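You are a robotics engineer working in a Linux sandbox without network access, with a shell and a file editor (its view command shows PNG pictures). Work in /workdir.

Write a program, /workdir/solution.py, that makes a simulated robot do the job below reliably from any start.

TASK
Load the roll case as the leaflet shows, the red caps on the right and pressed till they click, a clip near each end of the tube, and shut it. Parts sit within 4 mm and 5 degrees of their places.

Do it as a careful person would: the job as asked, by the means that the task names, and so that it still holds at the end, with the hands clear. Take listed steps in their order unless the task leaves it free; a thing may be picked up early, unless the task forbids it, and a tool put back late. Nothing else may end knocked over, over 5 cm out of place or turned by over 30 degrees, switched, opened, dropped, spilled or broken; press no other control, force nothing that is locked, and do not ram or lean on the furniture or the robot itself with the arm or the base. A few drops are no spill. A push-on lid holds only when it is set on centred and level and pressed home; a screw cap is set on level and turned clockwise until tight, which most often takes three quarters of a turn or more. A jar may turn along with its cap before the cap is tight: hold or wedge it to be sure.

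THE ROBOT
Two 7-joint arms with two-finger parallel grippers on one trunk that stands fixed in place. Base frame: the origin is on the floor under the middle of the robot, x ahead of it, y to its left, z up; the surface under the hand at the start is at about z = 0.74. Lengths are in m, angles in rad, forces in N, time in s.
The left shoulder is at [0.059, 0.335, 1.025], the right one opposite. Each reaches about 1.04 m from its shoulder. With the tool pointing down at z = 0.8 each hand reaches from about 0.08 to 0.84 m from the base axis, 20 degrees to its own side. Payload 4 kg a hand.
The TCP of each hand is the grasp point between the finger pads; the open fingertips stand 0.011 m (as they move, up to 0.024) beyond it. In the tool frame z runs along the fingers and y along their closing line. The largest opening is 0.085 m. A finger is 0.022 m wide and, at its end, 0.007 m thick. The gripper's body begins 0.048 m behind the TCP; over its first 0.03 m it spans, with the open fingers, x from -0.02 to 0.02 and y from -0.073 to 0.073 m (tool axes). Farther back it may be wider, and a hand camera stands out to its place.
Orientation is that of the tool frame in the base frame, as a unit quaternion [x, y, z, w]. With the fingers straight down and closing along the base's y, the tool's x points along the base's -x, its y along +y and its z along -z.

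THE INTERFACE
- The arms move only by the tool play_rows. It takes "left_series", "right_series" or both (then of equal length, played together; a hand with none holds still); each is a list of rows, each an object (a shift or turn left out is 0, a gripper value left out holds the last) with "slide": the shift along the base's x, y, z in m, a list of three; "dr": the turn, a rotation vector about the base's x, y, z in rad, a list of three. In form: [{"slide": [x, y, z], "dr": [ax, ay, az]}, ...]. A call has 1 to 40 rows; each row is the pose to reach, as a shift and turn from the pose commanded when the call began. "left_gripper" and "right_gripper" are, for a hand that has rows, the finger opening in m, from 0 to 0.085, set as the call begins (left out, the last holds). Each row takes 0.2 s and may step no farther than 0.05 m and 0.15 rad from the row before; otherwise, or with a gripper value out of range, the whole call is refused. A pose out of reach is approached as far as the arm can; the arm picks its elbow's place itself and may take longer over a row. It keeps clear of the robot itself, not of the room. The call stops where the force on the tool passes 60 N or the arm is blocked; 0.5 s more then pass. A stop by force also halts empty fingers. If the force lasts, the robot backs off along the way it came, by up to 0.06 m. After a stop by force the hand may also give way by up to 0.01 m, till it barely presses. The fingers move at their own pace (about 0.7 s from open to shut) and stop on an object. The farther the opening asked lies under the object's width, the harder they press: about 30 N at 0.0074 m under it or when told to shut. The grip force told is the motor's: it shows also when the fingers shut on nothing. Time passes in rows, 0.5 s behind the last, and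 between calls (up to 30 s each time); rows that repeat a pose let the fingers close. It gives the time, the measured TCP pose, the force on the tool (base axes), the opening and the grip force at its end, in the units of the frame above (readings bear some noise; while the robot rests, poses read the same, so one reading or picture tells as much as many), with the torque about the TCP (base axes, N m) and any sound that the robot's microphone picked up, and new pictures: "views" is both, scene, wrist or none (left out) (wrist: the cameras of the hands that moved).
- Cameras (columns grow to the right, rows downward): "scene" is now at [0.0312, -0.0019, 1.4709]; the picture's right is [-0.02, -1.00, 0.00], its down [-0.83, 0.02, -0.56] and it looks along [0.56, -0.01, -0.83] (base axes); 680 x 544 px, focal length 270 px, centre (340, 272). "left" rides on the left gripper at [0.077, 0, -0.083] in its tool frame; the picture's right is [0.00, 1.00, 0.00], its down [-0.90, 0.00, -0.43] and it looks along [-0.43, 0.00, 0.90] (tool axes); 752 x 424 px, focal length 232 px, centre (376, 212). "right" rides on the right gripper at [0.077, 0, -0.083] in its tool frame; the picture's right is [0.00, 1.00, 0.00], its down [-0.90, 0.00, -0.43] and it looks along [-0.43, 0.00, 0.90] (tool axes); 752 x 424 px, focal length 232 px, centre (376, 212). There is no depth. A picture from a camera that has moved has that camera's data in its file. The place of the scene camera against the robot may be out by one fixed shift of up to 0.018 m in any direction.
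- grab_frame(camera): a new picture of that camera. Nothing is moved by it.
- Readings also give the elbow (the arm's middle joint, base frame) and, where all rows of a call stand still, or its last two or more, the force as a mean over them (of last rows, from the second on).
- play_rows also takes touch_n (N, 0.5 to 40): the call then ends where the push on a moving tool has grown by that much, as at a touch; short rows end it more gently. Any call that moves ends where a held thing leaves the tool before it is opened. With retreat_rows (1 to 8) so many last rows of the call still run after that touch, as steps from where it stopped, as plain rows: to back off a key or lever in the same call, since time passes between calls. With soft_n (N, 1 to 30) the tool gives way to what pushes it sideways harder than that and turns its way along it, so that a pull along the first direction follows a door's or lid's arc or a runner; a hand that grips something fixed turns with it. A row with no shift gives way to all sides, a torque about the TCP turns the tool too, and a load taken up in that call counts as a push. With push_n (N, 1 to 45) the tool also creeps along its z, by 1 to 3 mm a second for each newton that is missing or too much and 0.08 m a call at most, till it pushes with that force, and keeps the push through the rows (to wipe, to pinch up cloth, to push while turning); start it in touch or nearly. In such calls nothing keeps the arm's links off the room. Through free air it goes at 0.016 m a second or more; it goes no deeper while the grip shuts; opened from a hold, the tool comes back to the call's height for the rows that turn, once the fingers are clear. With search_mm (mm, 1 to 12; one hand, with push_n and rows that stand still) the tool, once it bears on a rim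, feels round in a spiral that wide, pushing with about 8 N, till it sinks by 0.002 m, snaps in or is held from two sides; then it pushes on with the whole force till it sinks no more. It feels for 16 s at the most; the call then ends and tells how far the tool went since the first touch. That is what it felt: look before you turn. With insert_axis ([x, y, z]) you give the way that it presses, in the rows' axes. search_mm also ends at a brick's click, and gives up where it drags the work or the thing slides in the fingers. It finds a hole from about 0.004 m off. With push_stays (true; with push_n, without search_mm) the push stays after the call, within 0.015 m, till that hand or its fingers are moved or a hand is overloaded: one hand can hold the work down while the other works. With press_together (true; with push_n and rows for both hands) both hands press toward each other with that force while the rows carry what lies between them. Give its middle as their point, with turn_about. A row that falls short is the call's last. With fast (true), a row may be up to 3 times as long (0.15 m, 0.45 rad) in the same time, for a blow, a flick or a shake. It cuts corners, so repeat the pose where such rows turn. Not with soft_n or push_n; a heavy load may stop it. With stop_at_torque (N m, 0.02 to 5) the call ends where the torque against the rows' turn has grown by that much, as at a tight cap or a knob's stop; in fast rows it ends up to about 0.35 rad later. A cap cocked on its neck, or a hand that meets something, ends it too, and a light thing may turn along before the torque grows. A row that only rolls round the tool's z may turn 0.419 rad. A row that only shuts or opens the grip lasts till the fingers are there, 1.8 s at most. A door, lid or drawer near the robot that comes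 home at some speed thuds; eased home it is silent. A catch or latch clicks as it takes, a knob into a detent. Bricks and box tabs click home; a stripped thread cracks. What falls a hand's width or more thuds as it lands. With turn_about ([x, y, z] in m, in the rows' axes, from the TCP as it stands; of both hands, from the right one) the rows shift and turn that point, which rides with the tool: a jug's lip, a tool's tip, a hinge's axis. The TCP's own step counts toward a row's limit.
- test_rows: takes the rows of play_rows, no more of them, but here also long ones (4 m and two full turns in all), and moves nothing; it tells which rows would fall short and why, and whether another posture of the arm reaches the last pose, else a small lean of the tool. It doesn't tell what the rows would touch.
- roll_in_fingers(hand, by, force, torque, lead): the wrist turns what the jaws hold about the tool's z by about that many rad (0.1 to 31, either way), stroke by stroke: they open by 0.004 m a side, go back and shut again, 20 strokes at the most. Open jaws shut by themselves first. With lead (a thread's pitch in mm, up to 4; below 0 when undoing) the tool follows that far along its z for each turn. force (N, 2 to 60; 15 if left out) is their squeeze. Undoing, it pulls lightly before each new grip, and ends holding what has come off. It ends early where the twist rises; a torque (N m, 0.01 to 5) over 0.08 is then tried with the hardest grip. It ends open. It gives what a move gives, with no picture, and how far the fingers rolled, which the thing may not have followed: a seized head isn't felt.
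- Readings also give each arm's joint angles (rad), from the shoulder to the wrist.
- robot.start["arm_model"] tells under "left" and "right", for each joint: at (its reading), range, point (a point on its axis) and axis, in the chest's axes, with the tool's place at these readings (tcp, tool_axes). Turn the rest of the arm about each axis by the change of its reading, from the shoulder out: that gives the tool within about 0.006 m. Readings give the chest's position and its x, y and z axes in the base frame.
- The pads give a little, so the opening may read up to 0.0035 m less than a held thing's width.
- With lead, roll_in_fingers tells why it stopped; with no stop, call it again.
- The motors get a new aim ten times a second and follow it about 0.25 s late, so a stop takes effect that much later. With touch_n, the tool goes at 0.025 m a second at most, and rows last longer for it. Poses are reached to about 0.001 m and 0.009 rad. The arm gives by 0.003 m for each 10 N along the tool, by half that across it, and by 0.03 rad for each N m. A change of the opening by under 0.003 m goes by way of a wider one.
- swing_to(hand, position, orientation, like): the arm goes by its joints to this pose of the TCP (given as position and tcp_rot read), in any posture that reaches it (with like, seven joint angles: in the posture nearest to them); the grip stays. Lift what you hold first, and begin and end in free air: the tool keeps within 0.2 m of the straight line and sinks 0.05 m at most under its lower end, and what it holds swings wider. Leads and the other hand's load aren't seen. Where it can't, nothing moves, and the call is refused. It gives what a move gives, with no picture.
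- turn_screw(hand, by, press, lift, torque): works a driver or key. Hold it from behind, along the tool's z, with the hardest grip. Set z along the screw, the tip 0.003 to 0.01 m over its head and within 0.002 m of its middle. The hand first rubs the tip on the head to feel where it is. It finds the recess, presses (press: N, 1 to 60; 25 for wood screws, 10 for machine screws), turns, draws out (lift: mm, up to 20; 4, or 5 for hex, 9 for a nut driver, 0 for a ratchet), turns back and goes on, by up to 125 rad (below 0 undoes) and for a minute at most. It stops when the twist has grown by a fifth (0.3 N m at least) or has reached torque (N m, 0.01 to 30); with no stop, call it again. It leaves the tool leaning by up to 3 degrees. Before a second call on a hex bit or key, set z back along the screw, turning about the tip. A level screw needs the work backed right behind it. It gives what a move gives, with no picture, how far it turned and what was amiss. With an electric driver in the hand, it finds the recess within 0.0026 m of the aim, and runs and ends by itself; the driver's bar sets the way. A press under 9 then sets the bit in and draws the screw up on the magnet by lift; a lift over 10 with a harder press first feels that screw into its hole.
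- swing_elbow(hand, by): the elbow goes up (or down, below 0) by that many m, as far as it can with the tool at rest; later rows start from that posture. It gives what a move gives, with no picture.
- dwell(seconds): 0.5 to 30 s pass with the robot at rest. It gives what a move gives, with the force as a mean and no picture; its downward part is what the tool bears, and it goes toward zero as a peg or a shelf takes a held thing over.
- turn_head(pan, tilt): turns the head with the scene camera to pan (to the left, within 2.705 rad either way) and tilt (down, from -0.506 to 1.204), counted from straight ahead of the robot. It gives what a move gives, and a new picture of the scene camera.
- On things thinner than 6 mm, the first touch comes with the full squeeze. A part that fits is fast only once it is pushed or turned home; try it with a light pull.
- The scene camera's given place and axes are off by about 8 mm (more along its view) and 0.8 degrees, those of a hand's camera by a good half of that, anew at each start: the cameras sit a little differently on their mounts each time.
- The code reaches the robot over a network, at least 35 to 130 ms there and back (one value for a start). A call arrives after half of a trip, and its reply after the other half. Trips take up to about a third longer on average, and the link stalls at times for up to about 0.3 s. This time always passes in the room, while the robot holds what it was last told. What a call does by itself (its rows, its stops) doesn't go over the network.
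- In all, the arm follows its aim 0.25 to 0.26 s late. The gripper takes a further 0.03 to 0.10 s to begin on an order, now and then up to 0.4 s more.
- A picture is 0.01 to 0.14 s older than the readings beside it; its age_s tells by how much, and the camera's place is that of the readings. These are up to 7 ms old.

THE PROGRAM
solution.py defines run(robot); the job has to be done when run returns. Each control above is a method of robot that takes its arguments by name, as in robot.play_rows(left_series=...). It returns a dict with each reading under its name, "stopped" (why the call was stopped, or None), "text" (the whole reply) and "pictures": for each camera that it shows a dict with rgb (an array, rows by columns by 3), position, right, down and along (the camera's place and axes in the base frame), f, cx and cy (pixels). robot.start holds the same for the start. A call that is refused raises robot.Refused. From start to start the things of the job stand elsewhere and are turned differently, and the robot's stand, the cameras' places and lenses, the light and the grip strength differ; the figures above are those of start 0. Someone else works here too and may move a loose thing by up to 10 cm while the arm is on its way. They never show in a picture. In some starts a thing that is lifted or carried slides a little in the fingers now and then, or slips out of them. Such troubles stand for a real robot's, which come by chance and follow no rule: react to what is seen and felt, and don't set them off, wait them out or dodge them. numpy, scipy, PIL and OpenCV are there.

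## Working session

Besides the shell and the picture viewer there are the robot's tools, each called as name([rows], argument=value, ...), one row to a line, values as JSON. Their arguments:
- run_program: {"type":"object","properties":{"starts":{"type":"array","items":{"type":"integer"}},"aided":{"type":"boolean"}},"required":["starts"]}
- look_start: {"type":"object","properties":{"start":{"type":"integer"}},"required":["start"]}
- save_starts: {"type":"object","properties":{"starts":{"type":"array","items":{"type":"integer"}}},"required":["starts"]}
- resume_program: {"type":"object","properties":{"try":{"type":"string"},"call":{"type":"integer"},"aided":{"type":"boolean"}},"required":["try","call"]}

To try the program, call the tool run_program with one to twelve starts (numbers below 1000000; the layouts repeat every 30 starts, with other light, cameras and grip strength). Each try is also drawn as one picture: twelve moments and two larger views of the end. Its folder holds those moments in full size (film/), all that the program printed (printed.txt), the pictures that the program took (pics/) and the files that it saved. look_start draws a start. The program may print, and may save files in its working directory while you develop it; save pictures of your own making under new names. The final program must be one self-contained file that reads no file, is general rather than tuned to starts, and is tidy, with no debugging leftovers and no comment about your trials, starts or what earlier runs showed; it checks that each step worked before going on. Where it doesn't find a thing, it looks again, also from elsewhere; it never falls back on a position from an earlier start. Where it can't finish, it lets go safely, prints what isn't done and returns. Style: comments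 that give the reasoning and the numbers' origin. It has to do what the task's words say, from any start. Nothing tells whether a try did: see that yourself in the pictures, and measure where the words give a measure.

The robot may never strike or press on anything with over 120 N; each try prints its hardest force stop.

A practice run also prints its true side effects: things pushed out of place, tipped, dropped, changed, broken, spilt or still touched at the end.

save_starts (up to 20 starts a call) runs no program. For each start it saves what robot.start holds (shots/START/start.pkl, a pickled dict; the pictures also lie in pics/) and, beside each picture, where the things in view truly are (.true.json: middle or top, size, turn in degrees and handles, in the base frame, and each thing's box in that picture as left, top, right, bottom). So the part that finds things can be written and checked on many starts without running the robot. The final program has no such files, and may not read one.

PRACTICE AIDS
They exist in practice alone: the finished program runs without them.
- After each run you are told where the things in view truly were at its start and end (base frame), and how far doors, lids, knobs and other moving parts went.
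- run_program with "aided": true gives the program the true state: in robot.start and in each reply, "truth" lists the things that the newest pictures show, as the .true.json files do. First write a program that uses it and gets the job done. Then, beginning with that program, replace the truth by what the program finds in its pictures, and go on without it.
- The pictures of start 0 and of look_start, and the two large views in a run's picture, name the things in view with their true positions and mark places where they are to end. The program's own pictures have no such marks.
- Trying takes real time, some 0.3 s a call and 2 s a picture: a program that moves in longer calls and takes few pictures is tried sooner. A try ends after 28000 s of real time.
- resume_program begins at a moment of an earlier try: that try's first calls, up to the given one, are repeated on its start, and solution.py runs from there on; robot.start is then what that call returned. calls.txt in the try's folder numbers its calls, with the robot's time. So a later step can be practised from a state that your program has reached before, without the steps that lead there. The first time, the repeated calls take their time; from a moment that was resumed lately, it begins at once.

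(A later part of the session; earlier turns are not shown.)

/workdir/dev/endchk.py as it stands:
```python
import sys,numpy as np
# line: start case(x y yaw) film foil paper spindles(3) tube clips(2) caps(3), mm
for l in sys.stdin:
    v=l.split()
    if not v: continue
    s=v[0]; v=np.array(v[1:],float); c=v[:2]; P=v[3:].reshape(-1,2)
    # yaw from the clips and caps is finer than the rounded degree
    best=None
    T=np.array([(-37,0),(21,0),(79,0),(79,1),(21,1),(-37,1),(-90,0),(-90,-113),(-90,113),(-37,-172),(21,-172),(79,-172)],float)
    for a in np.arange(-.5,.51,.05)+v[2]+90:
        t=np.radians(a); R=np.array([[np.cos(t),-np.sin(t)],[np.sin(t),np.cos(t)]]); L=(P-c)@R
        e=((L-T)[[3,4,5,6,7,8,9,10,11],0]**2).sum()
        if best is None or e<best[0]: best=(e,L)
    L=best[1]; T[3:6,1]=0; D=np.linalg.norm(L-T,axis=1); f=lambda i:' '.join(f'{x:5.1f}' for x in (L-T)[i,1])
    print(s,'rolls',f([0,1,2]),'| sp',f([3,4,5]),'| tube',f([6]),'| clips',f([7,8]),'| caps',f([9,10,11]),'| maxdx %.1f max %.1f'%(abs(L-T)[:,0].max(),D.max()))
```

run_program(starts=[33021,66023,99024,132025,165027,198028,231019,264014,297026,330015,363002,396020])

```text
start 33021: the program ran to its end; ended at 1378 s after 1146 calls; force stops 0; side effects: none; picture: runs/060_start33021/film.png
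truly, at the start (base frame, m): roll case middle [0.521, 0.054, 0.774], turned -86.0 degrees; clear film roll middle [0.418, 0.396, 0.762], turned -92.0 degrees; aluminium foil roll middle [0.416, 0.326, 0.762], turned -92.0 degrees; parchment roll middle [0.42, 0.466, 0.763], turned -92.0 degrees; roll spindle middle [0.45, -0.169, 0.764], turned -90.0 degrees; roll spindle middle [0.45, -0.217, 0.764], turned -90.0 degrees; roll spindle middle [0.45, -0.265, 0.764], turned -90.0 degrees; guide tube middle [0.45, -0.313, 0.764], turned -90.0 degrees; guide clip middle [0.266, 0.222, 0.755], turned -3.0 degrees; guide clip middle [0.244, 0.039, 0.755], turned -42.0 degrees; spindle cap middle [0.305, 0.08, 0.754], turned 90.0 degrees; spindle cap middle [0.305, 0.032, 0.754], turned 90.0 degrees; spindle cap middle [0.273, -0.076, 0.75], turned -64.0 degrees; roll case lid middle [0.679, 0.065, 0.917], turned to 112.0 degrees (shut 0.0, open 112.0); roll tray middle [0.418, 0.396, 0.745], turned -92.0 degrees; fittings tray middle [0.305, 0.08, 0.745], turned -90.0 degrees
truly, at the end (base frame, m): roll case middle [0.521, 0.054, 0.774], turned -86.0 degrees; clear film roll middle [0.484, 0.052, 0.776], turned 4.0 degrees; aluminium foil roll middle [0.542, 0.056, 0.776], turned 4.0 degrees; parchment roll middle [0.601, 0.06, 0.777], turned 4.0 degrees; roll spindle middle [0.6, 0.06, 0.784], turned -176.0 degrees; roll spindle middle [0.542, 0.057, 0.784], turned -176.0 degrees; roll spindle middle [0.484, 0.053, 0.784], turned -176.0 degrees; guide tube middle [0.432, 0.048, 0.792], turned -176.0 degrees; guide clip middle [0.44, -0.065, 0.791], turned -176.0 degrees; guide clip middle [0.425, 0.161, 0.791], turned 4.0 degrees; spindle cap middle [0.496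, -0.12, 0.784], turned 4.0 degrees; spindle cap middle [0.554, -0.116, 0.784], turned -176.0 degrees; spindle cap middle [0.611, -0.112, 0.784], turned 4.0 degrees; red tea towel middle [0.358, -0.652, 0.758]; blue dish cloth middle [0.59, -0.648, 0.759]; roll tray middle [0.418, 0.396, 0.745], turned -92.0 degrees
truly, parts that move: roll case lid turns from 0 (shut) to 112 (open) degrees: 112 at the start, -0 to 112 on the way, -0 at the end

start 66023: the program ran to its end; ended at 1403 s after 1136 calls; force stops 0; side effects: none; picture: runs/060_start66023/film.png
truly, at the start (base frame, m): roll case middle [0.512, -0.022, 0.774], turned -79.0 degrees; clear film roll middle [0.443, 0.304, 0.762], turned -95.0 degrees; aluminium foil roll middle [0.437, 0.234, 0.762], turned -95.0 degrees; parchment roll middle [0.449, 0.374, 0.763], turned -95.0 degrees; roll spindle middle [0.475, -0.257, 0.764], turned -88.0 degrees; roll spindle middle [0.477, -0.305, 0.764], turned -88.0 degrees; roll spindle middle [0.478, -0.353, 0.764], turned -88.0 degrees; guide tube middle [0.479, -0.401, 0.764], turned -88.0 degrees; guide clip middle [0.337, 0.138, 0.755], turned 121.0 degrees; guide clip middle [0.305, 0.03, 0.759], turned -90.0 degrees; spindle cap middle [0.305, -0.02, 0.754], turned 90.0 degrees; spindle cap middle [0.305, -0.068, 0.754], turned 90.0 degrees; spindle cap middle [0.298, -0.18, 0.75], turned -126.0 degrees; roll case lid middle [0.668, 0.007, 0.917], turned to 112.0 degrees (shut 0.0, open 112.0); spindle tray middle [0.477, -0.328, 0.752], turned -88.0 degrees; roll tray middle [0.443, 0.304, 0.745], turned -95.0 degrees
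truly, at the end (base frame, m): roll case middle [0.512, -0.022, 0.774], turned -79.0 degrees; clear film roll middle [0.474, -0.028, 0.777], turned 11.0 degrees; aluminium foil roll middle [0.533, -0.019, 0.777], turned 11.0 degrees; parchment roll middle [0.589, -0.008, 0.777], turned 10.0 degrees; roll spindle middle [0.589, -0.006, 0.784], turned -169.0 degrees; roll spindle middle [0.533, -0.017, 0.784], turned -169.0 degrees; roll spindle middle [0.476, -0.028, 0.784], turned -169.0 degrees; guide tube middle [0.424, -0.037, 0.792], turned -170.0 degrees; guide clip middle [0.446, -0.15, 0.791], turned 10.0 degrees; guide clip middle [0.404, 0.072, 0.791], turned 10.0 degrees; spindle cap middle [0.508, -0.197, 0.784], turned 11.0 degrees; spindle cap middle [0.565, -0.187, 0.784], turned -169.0 degrees; spindle cap middle [0.621, -0.176, 0.784], turned -169.0 degrees; red tea towel middle [0.358, -0.752, 0.758]; blue dish cloth middle [0.59, -0.748, 0.759]; spindle tray middle [0.477, -0.329, 0.752], turned -88.0 degrees
truly, parts that move: roll case lid turns from 0 (shut) to 112 (open) degrees: 112 at the start, -0 to 112 on the way, -0 at the end
the spindle cap has been moved

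start 99024: the program ran to its end; ended at 1288 s after 1027 calls; force stops 0; side effects: none; picture: runs/060_start99024/film.png
truly, at the start (base frame, m): roll case middle [0.593, -0.015, 0.774], turned -91.0 degrees; clear film roll middle [0.546, 0.302, 0.762], turned -95.0 degrees; aluminium foil roll middle [0.54, 0.233, 0.762], turned -95.0 degrees; parchment roll middle [0.553, 0.372, 0.763], turned -95.0 degrees; roll spindle middle [0.593, -0.266, 0.764], turned -84.0 degrees; roll spindle middle [0.598, -0.314, 0.764], turned -84.0 degrees; roll spindle middle [0.603, -0.361, 0.764], turned -84.0 degrees; guide tube middle [0.609, -0.409, 0.764], turned -84.0 degrees; guide clip middle [0.446, 0.149, 0.755], turned -112.0 degrees; guide clip middle [0.404, 0.09, 0.759], turned 121.0 degrees; spindle cap middle [0.405, -0.02, 0.754], turned 90.0 degrees; spindle cap middle [0.405, -0.068, 0.754], turned 90.0 degrees; spindle cap middle [0.43, -0.165, 0.75], turned -162.0 degrees; roll case lid middle [0.752, -0.018, 0.917], turned to 112.0 degrees (shut 0.0, open 112.0); roll tray middle [0.546, 0.302, 0.745], turned -95.0 degrees; fittings tray middle [0.405, -0.02, 0.745], turned -90.0 degrees
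truly, at the end (base frame, m): roll case middle [0.593, -0.015, 0.774], turned -91.0 degrees; clear film roll middle [0.556, -0.014, 0.776], turned -2.0 degrees; aluminium foil roll middle [0.615, -0.016, 0.777], turned -2.0 degrees; parchment roll middle [0.672, -0.016, 0.777], turned -1.0 degrees; roll spindle middle [0.672, -0.016, 0.784], turned 178.0 degrees; roll spindle middle [0.614, -0.014, 0.784], turned 178.0 degrees; roll spindle middle [0.556, -0.013, 0.784], turned 178.0 degrees; guide tube middle [0.504, -0.013, 0.792], turned 179.0 degrees; guide clip middle [0.501, -0.125, 0.791], turned 179.0 degrees; guide clip middle [0.506, 0.102, 0.791], turned 179.0 degrees; spindle cap middle [0.551, -0.186, 0.784], turned -3.0 degrees; spindle cap middle [0.609, -0.187, 0.784], turned -2.0 degrees; spindle cap middle [0.667, -0.189, 0.784], turned 178.0 degrees; red tea towel middle [0.458, -0.752, 0.758]
truly, parts that move: roll case lid turns from 0 (shut) to 112 (open) degrees: 112 at the start, -0 to 112 on the way, -0 at the end

start 132025: the program ran to its end; ended at 1327 s after 1083 calls; force stops 0; side effects: none; picture: runs/060_start132025/film.png
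truly, at the start (base frame, m): roll case middle [0.517, -0.044, 0.774], turned -90.0 degrees; clear film roll middle [0.418, 0.3, 0.762], turned -86.0 degrees; aluminium foil roll middle [0.422, 0.23, 0.762], turned -86.0 degrees; parchment roll middle [0.414, 0.369, 0.763], turned -86.0 degrees; roll spindle middle [0.439, -0.27, 0.764], turned -89.0 degrees; roll spindle middle [0.439, -0.318, 0.764], turned -89.0 degrees; roll spindle middle [0.44, -0.366, 0.764], turned -89.0 degrees; guide tube middle [0.441, -0.414, 0.764], turned -89.0 degrees; guide clip middle [0.252, 0.134, 0.755], turned -176.0 degrees; guide clip middle [0.317, 0.039, 0.759], turned -89.0 degrees; spindle cap middle [0.318, -0.011, 0.754], turned 91.0 degrees; spindle cap middle [0.318, -0.059, 0.754], turned 91.0 degrees; spindle cap middle [0.267, -0.185, 0.75], turned 52.0 degrees; spindle tray middle [0.44, -0.342, 0.752], turned -89.0 degrees; roll case lid middle [0.676, -0.043, 0.917], turned to 112.0 degrees (shut 0.0, open 112.0); roll tray middle [0.418, 0.3, 0.745], turned -86.0 degrees
truly, at the end (base frame, m): roll case middle [0.517, -0.044, 0.774], turned -90.0 degrees; clear film roll middle [0.48, -0.044, 0.776], turned 0.0 degrees; aluminium foil roll middle [0.538, -0.045, 0.776], turned 1.0 degrees; parchment roll middle [0.597, -0.044, 0.777], turned 0.0 degrees; roll spindle middle [0.597, -0.043, 0.784], turned -180.0 degrees; roll spindle middle [0.538, -0.043, 0.784], turned -179.0 degrees; roll spindle middle [0.481, -0.044, 0.784], turned -180.0 degrees; guide tube middle [0.428, -0.044, 0.792], turned -180.0 degrees; guide clip middle [0.429, -0.158, 0.791], turned -180.0 degrees; guide clip middle [0.428, 0.067, 0.791], turned 0.0 degrees; spindle cap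 middle [0.482, -0.217, 0.784], turned 0.0 degrees; spindle cap middle [0.54, -0.216, 0.784], turned 1.0 degrees; spindle cap middle [0.597, -0.216, 0.784], turned 0.0 degrees; red tea towel middle [0.358, -0.752, 0.758]; blue dish cloth middle [0.59, -0.747, 0.759]; spindle tray middle [0.44, -0.341, 0.752], turned -90.0 degrees
truly, parts that move: roll case lid turns from 0 (shut) to 112 (open) degrees: 112 at the start, -0 to 112 on the way, -0 at the end

start 165027: the program ran to its end; ended at 1394 s after 1117 calls; force stops 0; side effects: none; picture: runs/060_start165027/film.png
truly, at the start (base frame, m): roll case middle [0.522, 0.037, 0.774], turned -80.0 degrees; clear film roll middle [0.431, 0.347, 0.762], turned -88.0 degrees; aluminium foil roll middle [0.433, 0.277, 0.762], turned -88.0 degrees; parchment roll middle [0.428, 0.417, 0.763], turned -88.0 degrees; roll spindle middle [0.454, -0.197, 0.764], turned -91.0 degrees; roll spindle middle [0.453, -0.245, 0.764], turned -91.0 degrees; roll spindle middle [0.451, -0.293, 0.764], turned -91.0 degrees; guide tube middle [0.45, -0.341, 0.764], turned -91.0 degrees; guide clip middle [0.322, 0.195, 0.75], turned 179.0 degrees; guide clip middle [0.319, 0.114, 0.759], turned -164.0 degrees; spindle cap middle [0.305, 0.03, 0.754], turned 90.0 degrees; spindle cap middle [0.305, -0.018, 0.754], turned 90.0 degrees; spindle cap middle [0.253, -0.12, 0.75], turned -150.0 degrees; roll case lid middle [0.678, 0.063, 0.917], turned to 112.0 degrees (shut 0.0, open 112.0); roll tray middle [0.431, 0.347, 0.745], turned -88.0 degrees; spindle tray middle [0.452, -0.269, 0.752], turned -91.0 degrees
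truly, at the end (base frame, m): roll case middle [0.521, 0.036, 0.774], turned -80.0 degrees; clear film roll middle [0.485, 0.029, 0.777], turned 10.0 degrees; aluminium foil roll middle [0.542, 0.039, 0.776], turned 10.0 degrees; parchment roll middle [0.599, 0.049, 0.777], turned 10.0 degrees; roll spindle middle [0.599, 0.051, 0.784], turned -170.0 degrees; roll spindle middle [0.541, 0.041, 0.784], turned -170.0 degrees; roll spindle middle [0.485, 0.031, 0.784], turned -170.0 degrees; guide tube middle [0.433, 0.022, 0.792], turned -170.0 degrees; guide clip middle [0.452, -0.09, 0.791], turned -170.0 degrees; guide clip middle [0.413, 0.133, 0.791], turned -170.0 degrees; spindle cap middle [0.513, -0.14, 0.784], turned -170.0 degrees; spindle cap middle [0.571, -0.13, 0.784], turned -170.0 degrees; spindle cap middle [0.628, -0.12, 0.784], turned 10.0 degrees; red tea towel middle [0.358, -0.702, 0.758]; blue dish cloth middle [0.59, -0.697, 0.759]; roll tray middle [0.431, 0.347, 0.745], turned -88.0 degrees
truly, parts that move: roll case lid turns from 0 (shut) to 112 (open) degrees: 112 at the start, -0 to 112 on the way, -0 at the end

start 198028: the program ran to its end; ended at 1270 s after 1035 calls; force stops 0; side effects: none; picture: runs/060_start198028/film.png
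truly, at the start (base frame, m): roll case middle [0.558, 0.038, 0.774], turned -103.0 degrees; clear film roll middle [0.494, 0.351, 0.762], turned -90.0 degrees; aluminium foil roll middle [0.494, 0.281, 0.762], turned -90.0 degrees; parchment roll middle [0.494, 0.421, 0.763], turned -90.0 degrees; roll spindle middle [0.49, -0.214, 0.764], turned -90.0 degrees; roll spindle middle [0.49, -0.262, 0.764], turned -90.0 degrees; roll spindle middle [0.49, -0.31, 0.764], turned -90.0 degrees; guide tube middle [0.49, -0.358, 0.764], turned -90.0 degrees; guide clip middle [0.308, 0.205, 0.755], turned -50.0 degrees; guide clip middle [0.305, 0.091, 0.755], turned 24.0 degrees; spindle cap middle [0.369, 0.071, 0.754], turned -167.0 degrees; spindle cap middle [0.355, -0.018, 0.754], turned 90.0 degrees; spindle cap middle [0.315, -0.141, 0.75], turned -160.0 degrees; spindle tray middle [0.49, -0.285, 0.752], turned -90.0 degrees; roll case lid middle [0.712, 0.002, 0.917], turned to 112.0 degrees (shut 0.0, open 112.0); roll tray middle [0.494, 0.351, 0.745], turned -90.0 degrees
truly, at the end (base frame, m): roll case middle [0.558, 0.038, 0.774], turned -103.0 degrees; clear film roll middle [0.521, 0.047, 0.777], turned -13.0 degrees; aluminium foil roll middle [0.579, 0.033, 0.777], turned -13.0 degrees; parchment roll middle [0.634, 0.02, 0.777], turned -13.0 degrees; roll spindle middle [0.635, 0.021, 0.784], turned 167.0 degrees; roll spindle middle [0.579, 0.034, 0.784], turned 167.0 degrees; roll spindle middle [0.522, 0.047, 0.784], turned 167.0 degrees; guide tube middle [0.471, 0.059, 0.792], turned 167.0 degrees; guide clip middle [0.446, -0.053, 0.791], turned 167.0 degrees; guide clip middle [0.496, 0.169, 0.791], turned -13.0 degrees; spindle cap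 middle [0.483, -0.121, 0.784], turned 167.0 degrees; spindle cap middle [0.54, -0.135, 0.784], turned -14.0 degrees; spindle cap middle [0.596, -0.148, 0.784], turned 167.0 degrees; red tea towel middle [0.408, -0.702, 0.758]; blue dish cloth middle [0.64, -0.697, 0.759]; roll tray middle [0.494, 0.351, 0.745], turned -90.0 degrees
truly, parts that move: roll case lid turns from 0 (shut) to 112 (open) degrees: 112 at the start, -0 to 112 on the way, -0 at the end

start 231019: the program ran to its end; ended at 1297 s after 1071 calls; force stops 0; side effects: none; picture: runs/060_start231019/film.png
truly, at the start (base frame, m): roll case middle [0.536, -0.006, 0.774], turned -85.0 degrees; clear film roll middle [0.479, 0.296, 0.762], turned -90.0 degrees; aluminium foil roll middle [0.479, 0.226, 0.762], turned -90.0 degrees; parchment roll middle [0.48, 0.366, 0.763], turned -90.0 degrees; roll spindle middle [0.554, -0.257, 0.764], turned -92.0 degrees; roll spindle middle [0.552, -0.305, 0.764], turned -92.0 degrees; roll spindle middle [0.55, -0.353, 0.764], turned -92.0 degrees; guide tube middle [0.548, -0.401, 0.764], turned -92.0 degrees; guide clip middle [0.335, 0.13, 0.755], turned 8.0 degrees; guide clip middle [0.342, 0.021, 0.759], turned -94.0 degrees; spindle cap middle [0.339, -0.029, 0.754], turned 86.0 degrees; spindle cap middle [0.336, -0.077, 0.754], turned 86.0 degrees; spindle cap middle [0.314, -0.123, 0.754], turned 7.0 degrees; roll tray middle [0.479, 0.296, 0.745], turned -90.0 degrees; roll case lid middle [0.694, 0.007, 0.917], turned to 112.0 degrees (shut 0.0, open 112.0); spindle tray middle [0.551, -0.328, 0.752], turned -92.0 degrees
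truly, at the end (base frame, m): roll case middle [0.536, -0.006, 0.774], turned -85.0 degrees; clear film roll middle [0.499, -0.01, 0.776], turned 4.0 degrees; aluminium foil roll middle [0.557, -0.004, 0.776], turned 4.0 degrees; parchment roll middle [0.615, 0.002, 0.776], turned 5.0 degrees; roll spindle middle [0.615, 0.001, 0.784], turned -175.0 degrees; roll spindle middle [0.557, -0.004, 0.784], turned -176.0 degrees; roll spindle middle [0.499, -0.008, 0.784], turned -176.0 degrees; guide tube middle [0.446, -0.013, 0.792], turned -175.0 degrees; guide clip middle [0.455, -0.126, 0.791], turned -175.0 degrees; guide clip middle [0.437, 0.101, 0.791], turned 5.0 degrees; spindle cap middle [0.512, -0.181, 0.784], turned 4.0 degrees; spindle cap middle [0.57, -0.176, 0.784], turned -176.0 degrees; spindle cap middle [0.629, -0.171, 0.784], turned 5.0 degrees; red tea towel middle [0.408, -0.752, 0.758]; blue dish cloth middle [0.64, -0.747, 0.759]
truly, parts that move: roll case lid turns from 0 (shut) to 112 (open) degrees: 112 at the start, -0 to 112 on the way, -0 at the end

start 264014: the program ran to its end; ended at 1336 s after 1038 calls; force stops 0; side effects: none; picture: runs/060_start264014/film.png
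truly, at the start (base frame, m): roll case middle [0.626, 0.025, 0.774], turned -102.0 degrees; clear film roll middle [0.572, 0.342, 0.762], turned -89.0 degrees; aluminium foil roll middle [0.573, 0.272, 0.762], turned -89.0 degrees; parchment roll middle [0.571, 0.412, 0.763], turned -89.0 degrees; roll spindle middle [0.551, -0.216, 0.764], turned -91.0 degrees; roll spindle middle [0.55, -0.264, 0.764], turned -91.0 degrees; roll spindle middle [0.549, -0.312, 0.764], turned -91.0 degrees; guide tube middle [0.547, -0.36, 0.764], turned -91.0 degrees; guide clip middle [0.361, 0.18, 0.755], turned 28.0 degrees; guide clip middle [0.431, 0.057, 0.759], turned -150.0 degrees; spindle cap middle [0.408, 0.012, 0.754], turned 91.0 degrees; spindle cap middle [0.409, -0.036, 0.754], turned 91.0 degrees; spindle cap middle [0.34, -0.101, 0.75], turned 89.0 degrees; roll tray middle [0.572, 0.342, 0.745], turned -89.0 degrees; roll case lid middle [0.781, -0.009, 0.917], turned to 112.0 degrees (shut 0.0, open 112.0); fittings tray middle [0.408, 0.012, 0.745], turned -89.0 degrees
truly, at the end (base frame, m): roll case middle [0.626, 0.025, 0.774], turned -102.0 degrees; clear film roll middle [0.59, 0.034, 0.777], turned -12.0 degrees; aluminium foil roll middle [0.647, 0.021, 0.776], turned -12.0 degrees; parchment roll middle [0.704, 0.008, 0.777], turned -13.0 degrees; roll spindle middle [0.704, 0.009, 0.784], turned 167.0 degrees; roll spindle middle [0.647, 0.022, 0.784], turned 168.0 degrees; roll spindle middle [0.591, 0.034, 0.784], turned 168.0 degrees; guide tube middle [0.538, 0.043, 0.792], turned 168.0 degrees; guide clip middle [0.515, -0.065, 0.791], turned 168.0 degrees; guide clip middle [0.563, 0.155, 0.791], turned 168.0 degrees; spindle cap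 middle [0.554, -0.135, 0.784], turned -12.0 degrees; spindle cap middle [0.611, -0.148, 0.784], turned 168.0 degrees; spindle cap middle [0.666, -0.16, 0.784], turned -13.0 degrees; red tea towel middle [0.458, -0.702, 0.758]; blue dish cloth middle [0.69, -0.697, 0.759]; roll tray middle [0.572, 0.342, 0.745], turned -89.0 degrees
truly, parts that move: roll case lid turns from 0 (shut) to 112 (open) degrees: 112 at the start, -0 to 112 on the way, -0 at the end

start 297026: the program ran to its end; ended at 1359 s after 1094 calls; force stops 0; side effects: none; picture: runs/060_start297026/film.png
truly, at the start (base frame, m): roll case middle [0.572, 0.015, 0.774], turned -81.0 degrees; clear film roll middle [0.529, 0.342, 0.762], turned -86.0 degrees; aluminium foil roll middle [0.534, 0.272, 0.762], turned -86.0 degrees; parchment roll middle [0.524, 0.412, 0.763], turned -86.0 degrees; roll spindle middle [0.481, -0.215, 0.764], turned -90.0 degrees; roll spindle middle [0.481, -0.263, 0.764], turned -90.0 degrees; roll spindle middle [0.48, -0.311, 0.764], turned -90.0 degrees; guide tube middle [0.48, -0.359, 0.764], turned -90.0 degrees; guide clip middle [0.307, 0.2, 0.755], turned 79.0 degrees; guide clip middle [0.355, 0.08, 0.759], turned -90.0 degrees; spindle cap middle [0.365, 0.028, 0.754], turned 71.0 degrees; spindle cap middle [0.355, -0.018, 0.754], turned 90.0 degrees; spindle cap middle [0.397, -0.149, 0.75], turned 92.0 degrees; roll case lid middle [0.728, 0.038, 0.917], turned to 112.0 degrees (shut 0.0, open 112.0); roll tray middle [0.529, 0.342, 0.745], turned -86.0 degrees; spindle tray middle [0.48, -0.286, 0.752], turned -90.0 degrees
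truly, at the end (base frame, m): roll case middle [0.572, 0.015, 0.774], turned -82.0 degrees; clear film roll middle [0.536, 0.01, 0.777], turned 9.0 degrees; aluminium foil roll middle [0.594, 0.016, 0.777], turned 9.0 degrees; parchment roll middle [0.652, 0.026, 0.777], turned 9.0 degrees; roll spindle middle [0.65, 0.028, 0.784], turned -171.0 degrees; roll spindle middle [0.593, 0.019, 0.784], turned -171.0 degrees; roll spindle middle [0.535, 0.011, 0.784], turned -171.0 degrees; guide tube middle [0.485, 0.001, 0.792], turned -172.0 degrees; guide clip middle [0.502, -0.111, 0.791], turned 8.0 degrees; guide clip middle [0.468, 0.113, 0.791], turned 8.0 degrees; spindle cap middle [0.561, -0.16, 0.784], turned -171.0 degrees; spindle cap middle [0.619, -0.152, 0.784], turned -171.0 degrees; spindle cap middle [0.676, -0.143, 0.784], turned -171.0 degrees; red tea towel middle [0.408, -0.702, 0.758]; blue dish cloth middle [0.64, -0.698, 0.759]; roll tray middle [0.529, 0.342, 0.745], turned -86.0 degrees
truly, parts that move: roll case lid turns from 0 (shut) to 112 (open) degrees: 112 at the start, -0 to 112 on the way, -0 at the end

start 330015: the program ran to its end; ended at 1274 s after 1018 calls; force stops 0; side effects: none; picture: runs/060_start330015/film.png
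truly, at the start (base frame, m): roll case middle [0.567, 0.084, 0.774], turned -81.0 degrees; clear film roll middle [0.474, 0.389, 0.762], turned -91.0 degrees; aluminium foil roll middle [0.474, 0.319, 0.762], turned -91.0 degrees; parchment roll middle [0.475, 0.459, 0.763], turned -91.0 degrees; roll spindle middle [0.5, -0.168, 0.764], turned -90.0 degrees; roll spindle middle [0.5, -0.216, 0.764], turned -90.0 degrees; roll spindle middle [0.5, -0.264, 0.764], turned -90.0 degrees; guide tube middle [0.5, -0.312, 0.764], turned -90.0 degrees; guide clip middle [0.34, 0.186, 0.759], turned 13.0 degrees; guide clip middle [0.364, 0.122, 0.759], turned -86.0 degrees; spindle cap middle [0.298, 0.041, 0.75], turned 66.0 degrees; spindle cap middle [0.353, -0.026, 0.754], turned -180.0 degrees; spindle cap middle [0.365, -0.098, 0.75], turned 116.0 degrees; roll case lid middle [0.723, 0.11, 0.917], turned to 112.0 degrees (shut 0.0, open 112.0); roll tray middle [0.474, 0.389, 0.745], turned -91.0 degrees; spindle tray middle [0.5, -0.24, 0.752], turned -90.0 degrees
truly, at the end (base frame, m): roll case middle [0.567, 0.084, 0.774], turned -81.0 degrees; clear film roll middle [0.531, 0.078, 0.777], turned 9.0 degrees; aluminium foil roll middle [0.588, 0.087, 0.776], turned 9.0 degrees; parchment roll middle [0.647, 0.097, 0.777], turned 10.0 degrees; roll spindle middle [0.645, 0.098, 0.784], turned -171.0 degrees; roll spindle middle [0.588, 0.088, 0.784], turned -171.0 degrees; roll spindle middle [0.531, 0.079, 0.784], turned -171.0 degrees; guide tube middle [0.479, 0.069, 0.792], turned -170.0 degrees; guide clip middle [0.498, -0.044, 0.791], turned 10.0 degrees; guide clip middle [0.46, 0.18, 0.791], turned 10.0 degrees; spindle cap middle [0.559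, -0.092, 0.784], turned 9.0 degrees; spindle cap middle [0.616, -0.082, 0.784], turned -171.0 degrees; spindle cap middle [0.674, -0.073, 0.784], turned 9.0 degrees; red tea towel middle [0.408, -0.652, 0.758]; blue dish cloth middle [0.64, -0.647, 0.759]; roll tray middle [0.474, 0.389, 0.745], turned -91.0 degrees
truly, parts that move: roll case lid turns from 0 (shut) to 112 (open) degrees: 112 at the start, -0 to 112 on the way, -0 at the end

start 363002: the program ran to its end; ended at 1485 s after 1198 calls; force stops 0; side effects: none; picture: runs/060_start363002/film.png
truly, at the start (base frame, m): roll case middle [0.443, 0.05, 0.774], turned -92.0 degrees; clear film roll middle [0.417, 0.353, 0.762], turned -91.0 degrees; aluminium foil roll middle [0.416, 0.283, 0.762], turned -91.0 degrees; parchment roll middle [0.418, 0.423, 0.763], turned -91.0 degrees; roll spindle middle [0.443, -0.208, 0.764], turned -86.0 degrees; roll spindle middle [0.446, -0.256, 0.764], turned -86.0 degrees; roll spindle middle [0.449, -0.304, 0.764], turned -86.0 degrees; guide tube middle [0.452, -0.352, 0.764], turned -86.0 degrees; guide clip middle [0.255, 0.126, 0.759], turned -90.0 degrees; guide clip middle [0.255, 0.08, 0.759], turned -90.0 degrees; spindle cap middle [0.274, 0.033, 0.754], turned 47.0 degrees; spindle cap middle [0.238, -0.057, 0.754], turned -148.0 degrees; spindle cap middle [0.217, -0.144, 0.75], turned -145.0 degrees; roll case lid middle [0.602, 0.045, 0.917], turned to 112.0 degrees (shut 0.0, open 112.0); spindle tray middle [0.448, -0.28, 0.752], turned -86.0 degrees; roll tray middle [0.417, 0.353, 0.745], turned -91.0 degrees
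truly, at the end (base frame, m): roll case middle [0.444, 0.05, 0.774], turned -92.0 degrees; clear film roll middle [0.407, 0.052, 0.776], turned -2.0 degrees; aluminium foil roll middle [0.464, 0.05, 0.776], turned -2.0 degrees; parchment roll middle [0.522, 0.048, 0.777], turned -2.0 degrees; roll spindle middle [0.523, 0.048, 0.784], turned 178.0 degrees; roll spindle middle [0.465, 0.05, 0.784], turned 178.0 degrees; roll spindle middle [0.407, 0.052, 0.784], turned 178.0 degrees; guide tube middle [0.354, 0.053, 0.792], turned 178.0 degrees; guide clip middle [0.35, -0.061, 0.791], turned 178.0 degrees; guide clip middle [0.358, 0.166, 0.791], turned -2.0 degrees; spindle cap middle [0.401, -0.121, 0.784], turned -2.0 degrees; spindle cap middle [0.458, -0.123, 0.784], turned 178.0 degrees; spindle cap middle [0.517, -0.125, 0.784], turned 178.0 degrees; red tea towel middle [0.308, -0.702, 0.758]; blue dish cloth middle [0.54, -0.697, 0.759]; roll tray middle [0.417, 0.353, 0.745], turned -91.0 degrees
truly, parts that move: roll case lid turns from 0 (shut) to 112 (open) degrees: 112 at the start, -0 to 112 on the way, -0 at the end

start 396020: the program ran to its end; ended at 1342 s after 1077 calls; force stops 0; side effects: none; picture: runs/060_start396020/film.png
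truly, at the start (base frame, m): roll case middle [0.523, -0.08, 0.774], turned -97.0 degrees; clear film roll middle [0.475, 0.246, 0.762], turned -86.0 degrees; aluminium foil roll middle [0.479, 0.176, 0.762], turned -86.0 degrees; parchment roll middle [0.47, 0.316, 0.763], turned -86.0 degrees; roll spindle middle [0.437, -0.312, 0.764], turned -89.0 degrees; roll spindle middle [0.438, -0.36, 0.764], turned -89.0 degrees; roll spindle middle [0.438, -0.408, 0.764], turned -89.0 degrees; guide tube middle [0.439, -0.456, 0.764], turned -89.0 degrees; guide clip middle [0.264, 0.122, 0.755], turned -55.0 degrees; guide clip middle [0.319, -0.028, 0.759], turned -96.0 degrees; spindle cap middle [0.314, -0.078, 0.754], turned 84.0 degrees; spindle cap middle [0.309, -0.125, 0.754], turned 84.0 degrees; spindle cap middle [0.306, -0.188, 0.754], turned 73.0 degrees; roll case lid middle [0.68, -0.099, 0.917], turned to 112.0 degrees (shut 0.0, open 112.0); spindle tray middle [0.438, -0.383, 0.752], turned -89.0 degrees; roll tray middle [0.475, 0.246, 0.745], turned -86.0 degrees
truly, at the end (base frame, m): roll case middle [0.522, -0.08, 0.774], turned -97.0 degrees; clear film roll middle [0.485, -0.075, 0.777], turned -7.0 degrees; aluminium foil roll middle [0.542, -0.082, 0.776], turned -7.0 degrees; parchment roll middle [0.602, -0.09, 0.777], turned -7.0 degrees; roll spindle middle [0.6, -0.089, 0.784], turned 173.0 degrees; roll spindle middle [0.543, -0.081, 0.784], turned 173.0 degrees; roll spindle middle [0.485, -0.074, 0.784], turned 173.0 degrees; guide tube middle [0.434, -0.069, 0.792], turned 173.0 degrees; guide clip middle [0.42, -0.183, 0.791], turned 173.0 degrees; guide clip middle [0.448, 0.043, 0.791], turned -7.0 degrees; spindle cap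 middle [0.464, -0.246, 0.784], turned -7.0 degrees; spindle cap middle [0.522, -0.253, 0.784], turned 173.0 degrees; spindle cap middle [0.579, -0.26, 0.784], turned 173.0 degrees; red tea towel middle [0.358, -0.802, 0.758]; spindle tray middle [0.438, -0.385, 0.752], turned -89.0 degrees; blue dish cloth middle [0.59, -0.797, 0.759]
truly, parts that move: roll case lid turns from 0 (shut) to 112 (open) degrees: 112 at the start, -0 to 112 on the way, -0 at the end
```

```bash
cd /workdir && python dev/endchk.py <<E
33021 521 54 -86 484 52 542 56 601 60 600 60 542 57 484 53 432 48 440 -65 425 161 496 -120 554 -116 611 -112
66023 512 -22 -79 474 -28 533 -19 589 -8 589 -6 533 -17 476 -28 424 -37 446 -150 404 72 508 -197 565 -187 621 -176
99024 593 -15 -91 556 -14 615 -16 672 -16 672 -16 614 -14 556 -13 504 -13 501 -125 506 102 551 -186 609 -187 667 -189
132025 517 -44 -90 480 -44 538 -45 597 -44 597 -43 538 -43 481 -44 428 -44 429 -158 428 67 482 -217 540 -216 597 -216
165027 521 36 -80 485 29 542 39 599 49 599 51 541 41 485 31 433 22 452 -90 413 133 513 -140 571 -130 628 -120
198028 558 38 -103 521 47 579 33 634 20 635 21 579 34 522 47 471 59 446 -53 496 169 483 -121 540 -135 596 -148
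231019 536 -6 -85 499 -10 557 -4 615 2 615 1 557 -4 499 -8 446 -13 455 -126 437 101 512 -181 570 -176 629 -171
264014 626 25 -102 590 34 647 21 704 8 704 9 647 22 591 34 538 43 515 -65 563 155 554 -135 611 -148 666 -160
297026 572 15 -82 536 10 594 16 652 26 650 28 593 19 535 11 485 1 502 -111 468 113 561 -160 619 -152 676 -143
330015 567 84 -81 531 78 588 87 647 97 645 98 588 88 531 79 479 69 498 -44 460 180 559 -92 616 -82 674 -73
363002 444 50 -92 407 52 464 50 522 48 523 48 465 50 407 52 354 53 350 -61 358 166 401 -121 458 -123 517 -125
396020 522 -80 -97 485 -75 542 -82 602 -90 600 -89 543 -81 485 -74 434 -69 420 -183 448 43 464 -246 522 -253 579 -260
E
cmp solution.py runs/060_start396020/solution.py && echo same; grep -nE "truth|open\(|pickle|print\(" solution.py; cat runs/060_*/printed.txt
```

```text
33021 rolls   0.5   0.6   0.5 | sp   0.6   1.6   1.5 | tube   0.1 | clips  -0.2   0.3 | caps   0.1   0.1   0.3 | maxdx 1.5 max 1.6
66023 rolls   1.2  -1.0  -0.6 | sp   1.4   1.0   0.8 | tube   1.7 | clips  -0.4  -0.5 | caps   0.8   0.0   0.4 | maxdx 1.5 max 1.9
99024 rolls   0.0  -0.4   1.1 | sp   1.1   1.5   1.0 | tube  -0.3 | clips   0.6   1.7 | caps  -0.0   0.5  -0.0 | maxdx 1.0 max 1.7
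132025 rolls   0.3  -1.2  -0.7 | sp   0.3   0.8   0.3 | tube   0.8 | clips  -0.2  -1.2 | caps  -0.7  -0.2  -0.7 | maxdx 2.0 max 2.3
165027 rolls  -0.8  -0.6  -0.4 | sp   1.6   1.5   1.2 | tube   1.1 | clips   0.5   0.9 | caps  -0.1  -0.1   0.1 | maxdx 0.9 max 1.6
198028 rolls   0.5  -0.2  -0.5 | sp   0.7   0.8   0.7 | tube   1.0 | clips  -0.8   0.8 | caps   0.2  -0.6  -0.8 | maxdx 1.2 max 1.5
231019 rolls  -1.1   0.3   1.8 | sp   0.8   0.3   0.9 | tube   0.1 | clips  -0.3   1.4 | caps  -0.6  -0.1   0.2 | maxdx 0.8 max 1.8
264014 rolls   1.2   0.5  -0.1 | sp   0.8   1.5   1.4 | tube  -1.0 | clips   1.6   0.8 | caps   0.4  -0.3  -0.4 | maxdx 1.0 max 1.7
297026 rolls   0.4  -2.3  -0.9 | sp   1.3   0.9   1.5 | tube  -1.0 | clips  -1.3  -0.7 | caps   0.5  -0.1   0.4 | maxdx 2.1 max 2.5
330015 rolls   0.0  -0.5  -0.4 | sp   0.9   0.5   1.0 | tube  -0.3 | clips  -1.9  -0.7 | caps  -0.3   0.2  -0.5 | maxdx 2.0 max 2.1
363002 rolls   0.6   0.7   0.9 | sp   0.9   0.8   0.6 | tube  -0.3 | clips  -1.4  -0.2 | caps  -0.5  -0.4  -0.2 | maxdx 1.0 max 1.4
396020 rolls   0.4   0.5  -0.0 | sp   0.7   1.6   1.4 | tube   0.0 | clips  -1.8  -0.1 | caps   0.1   0.3   0.4 | maxdx 1.6 max 2.4
same
454:def find_print(picture, guess, reach, turn):
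491:def read_print(picture, guess):
498:            case = find_print(picture, guess, 110, 10)
900:                rough = self.case = find_print(picture, Pose(WORKPLACE, np.eye(3)), 260, 40)
907:        views = [self.views_of_print(hand) for hand in (self.right, self.left)]
941:    def views_of_print(self, hand):
953:            self.case, letters = read_print(picture, self.case)
1559:                print(trouble)
1582:            print("Not done: " + "; ".join(entry[0] for entry in plan))
the spindle cap has been moved
```

View /workdir/runs/060_start165027/film.png

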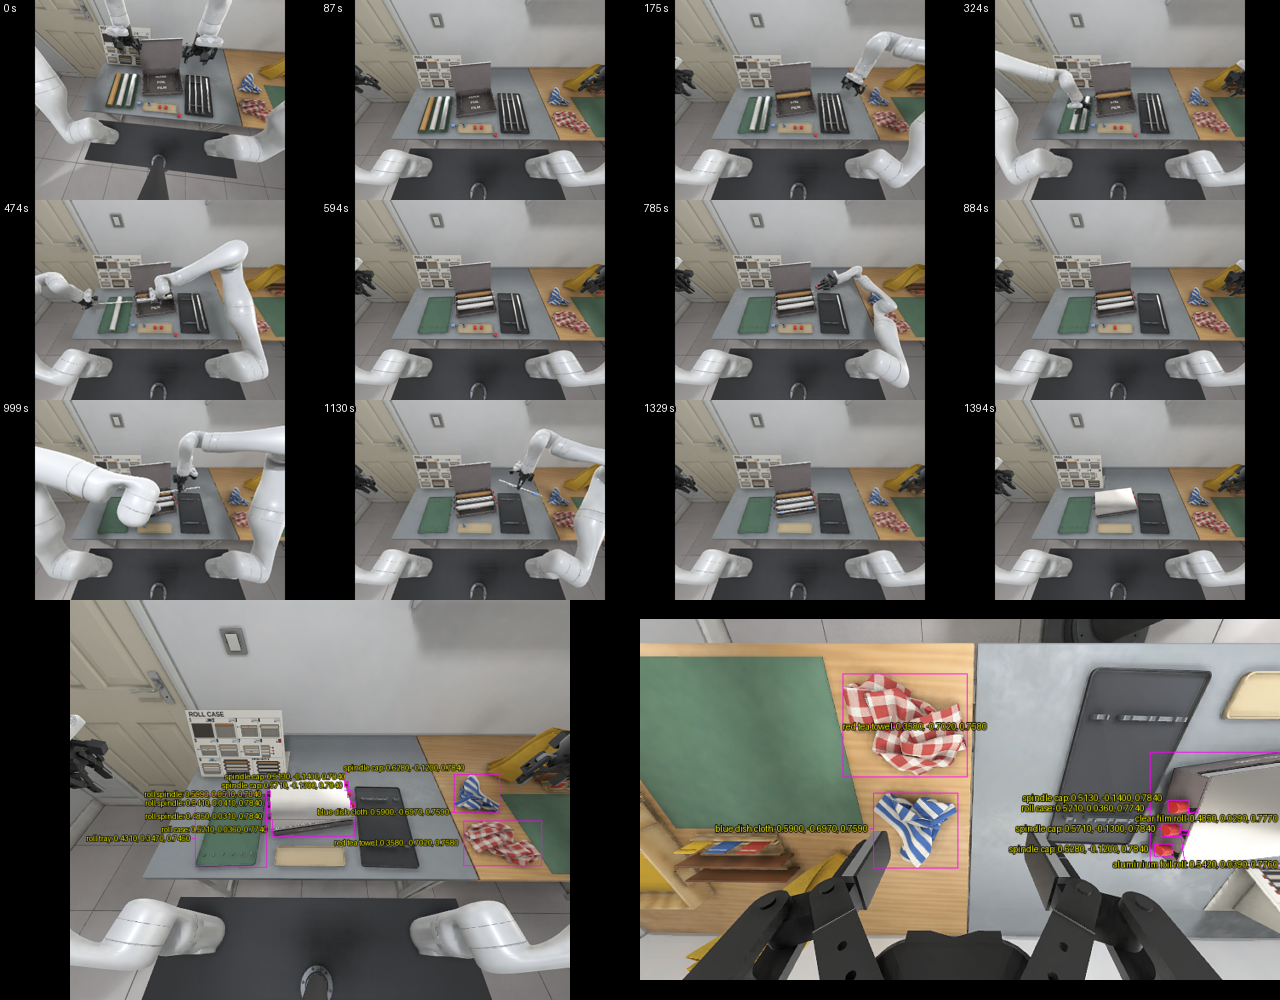

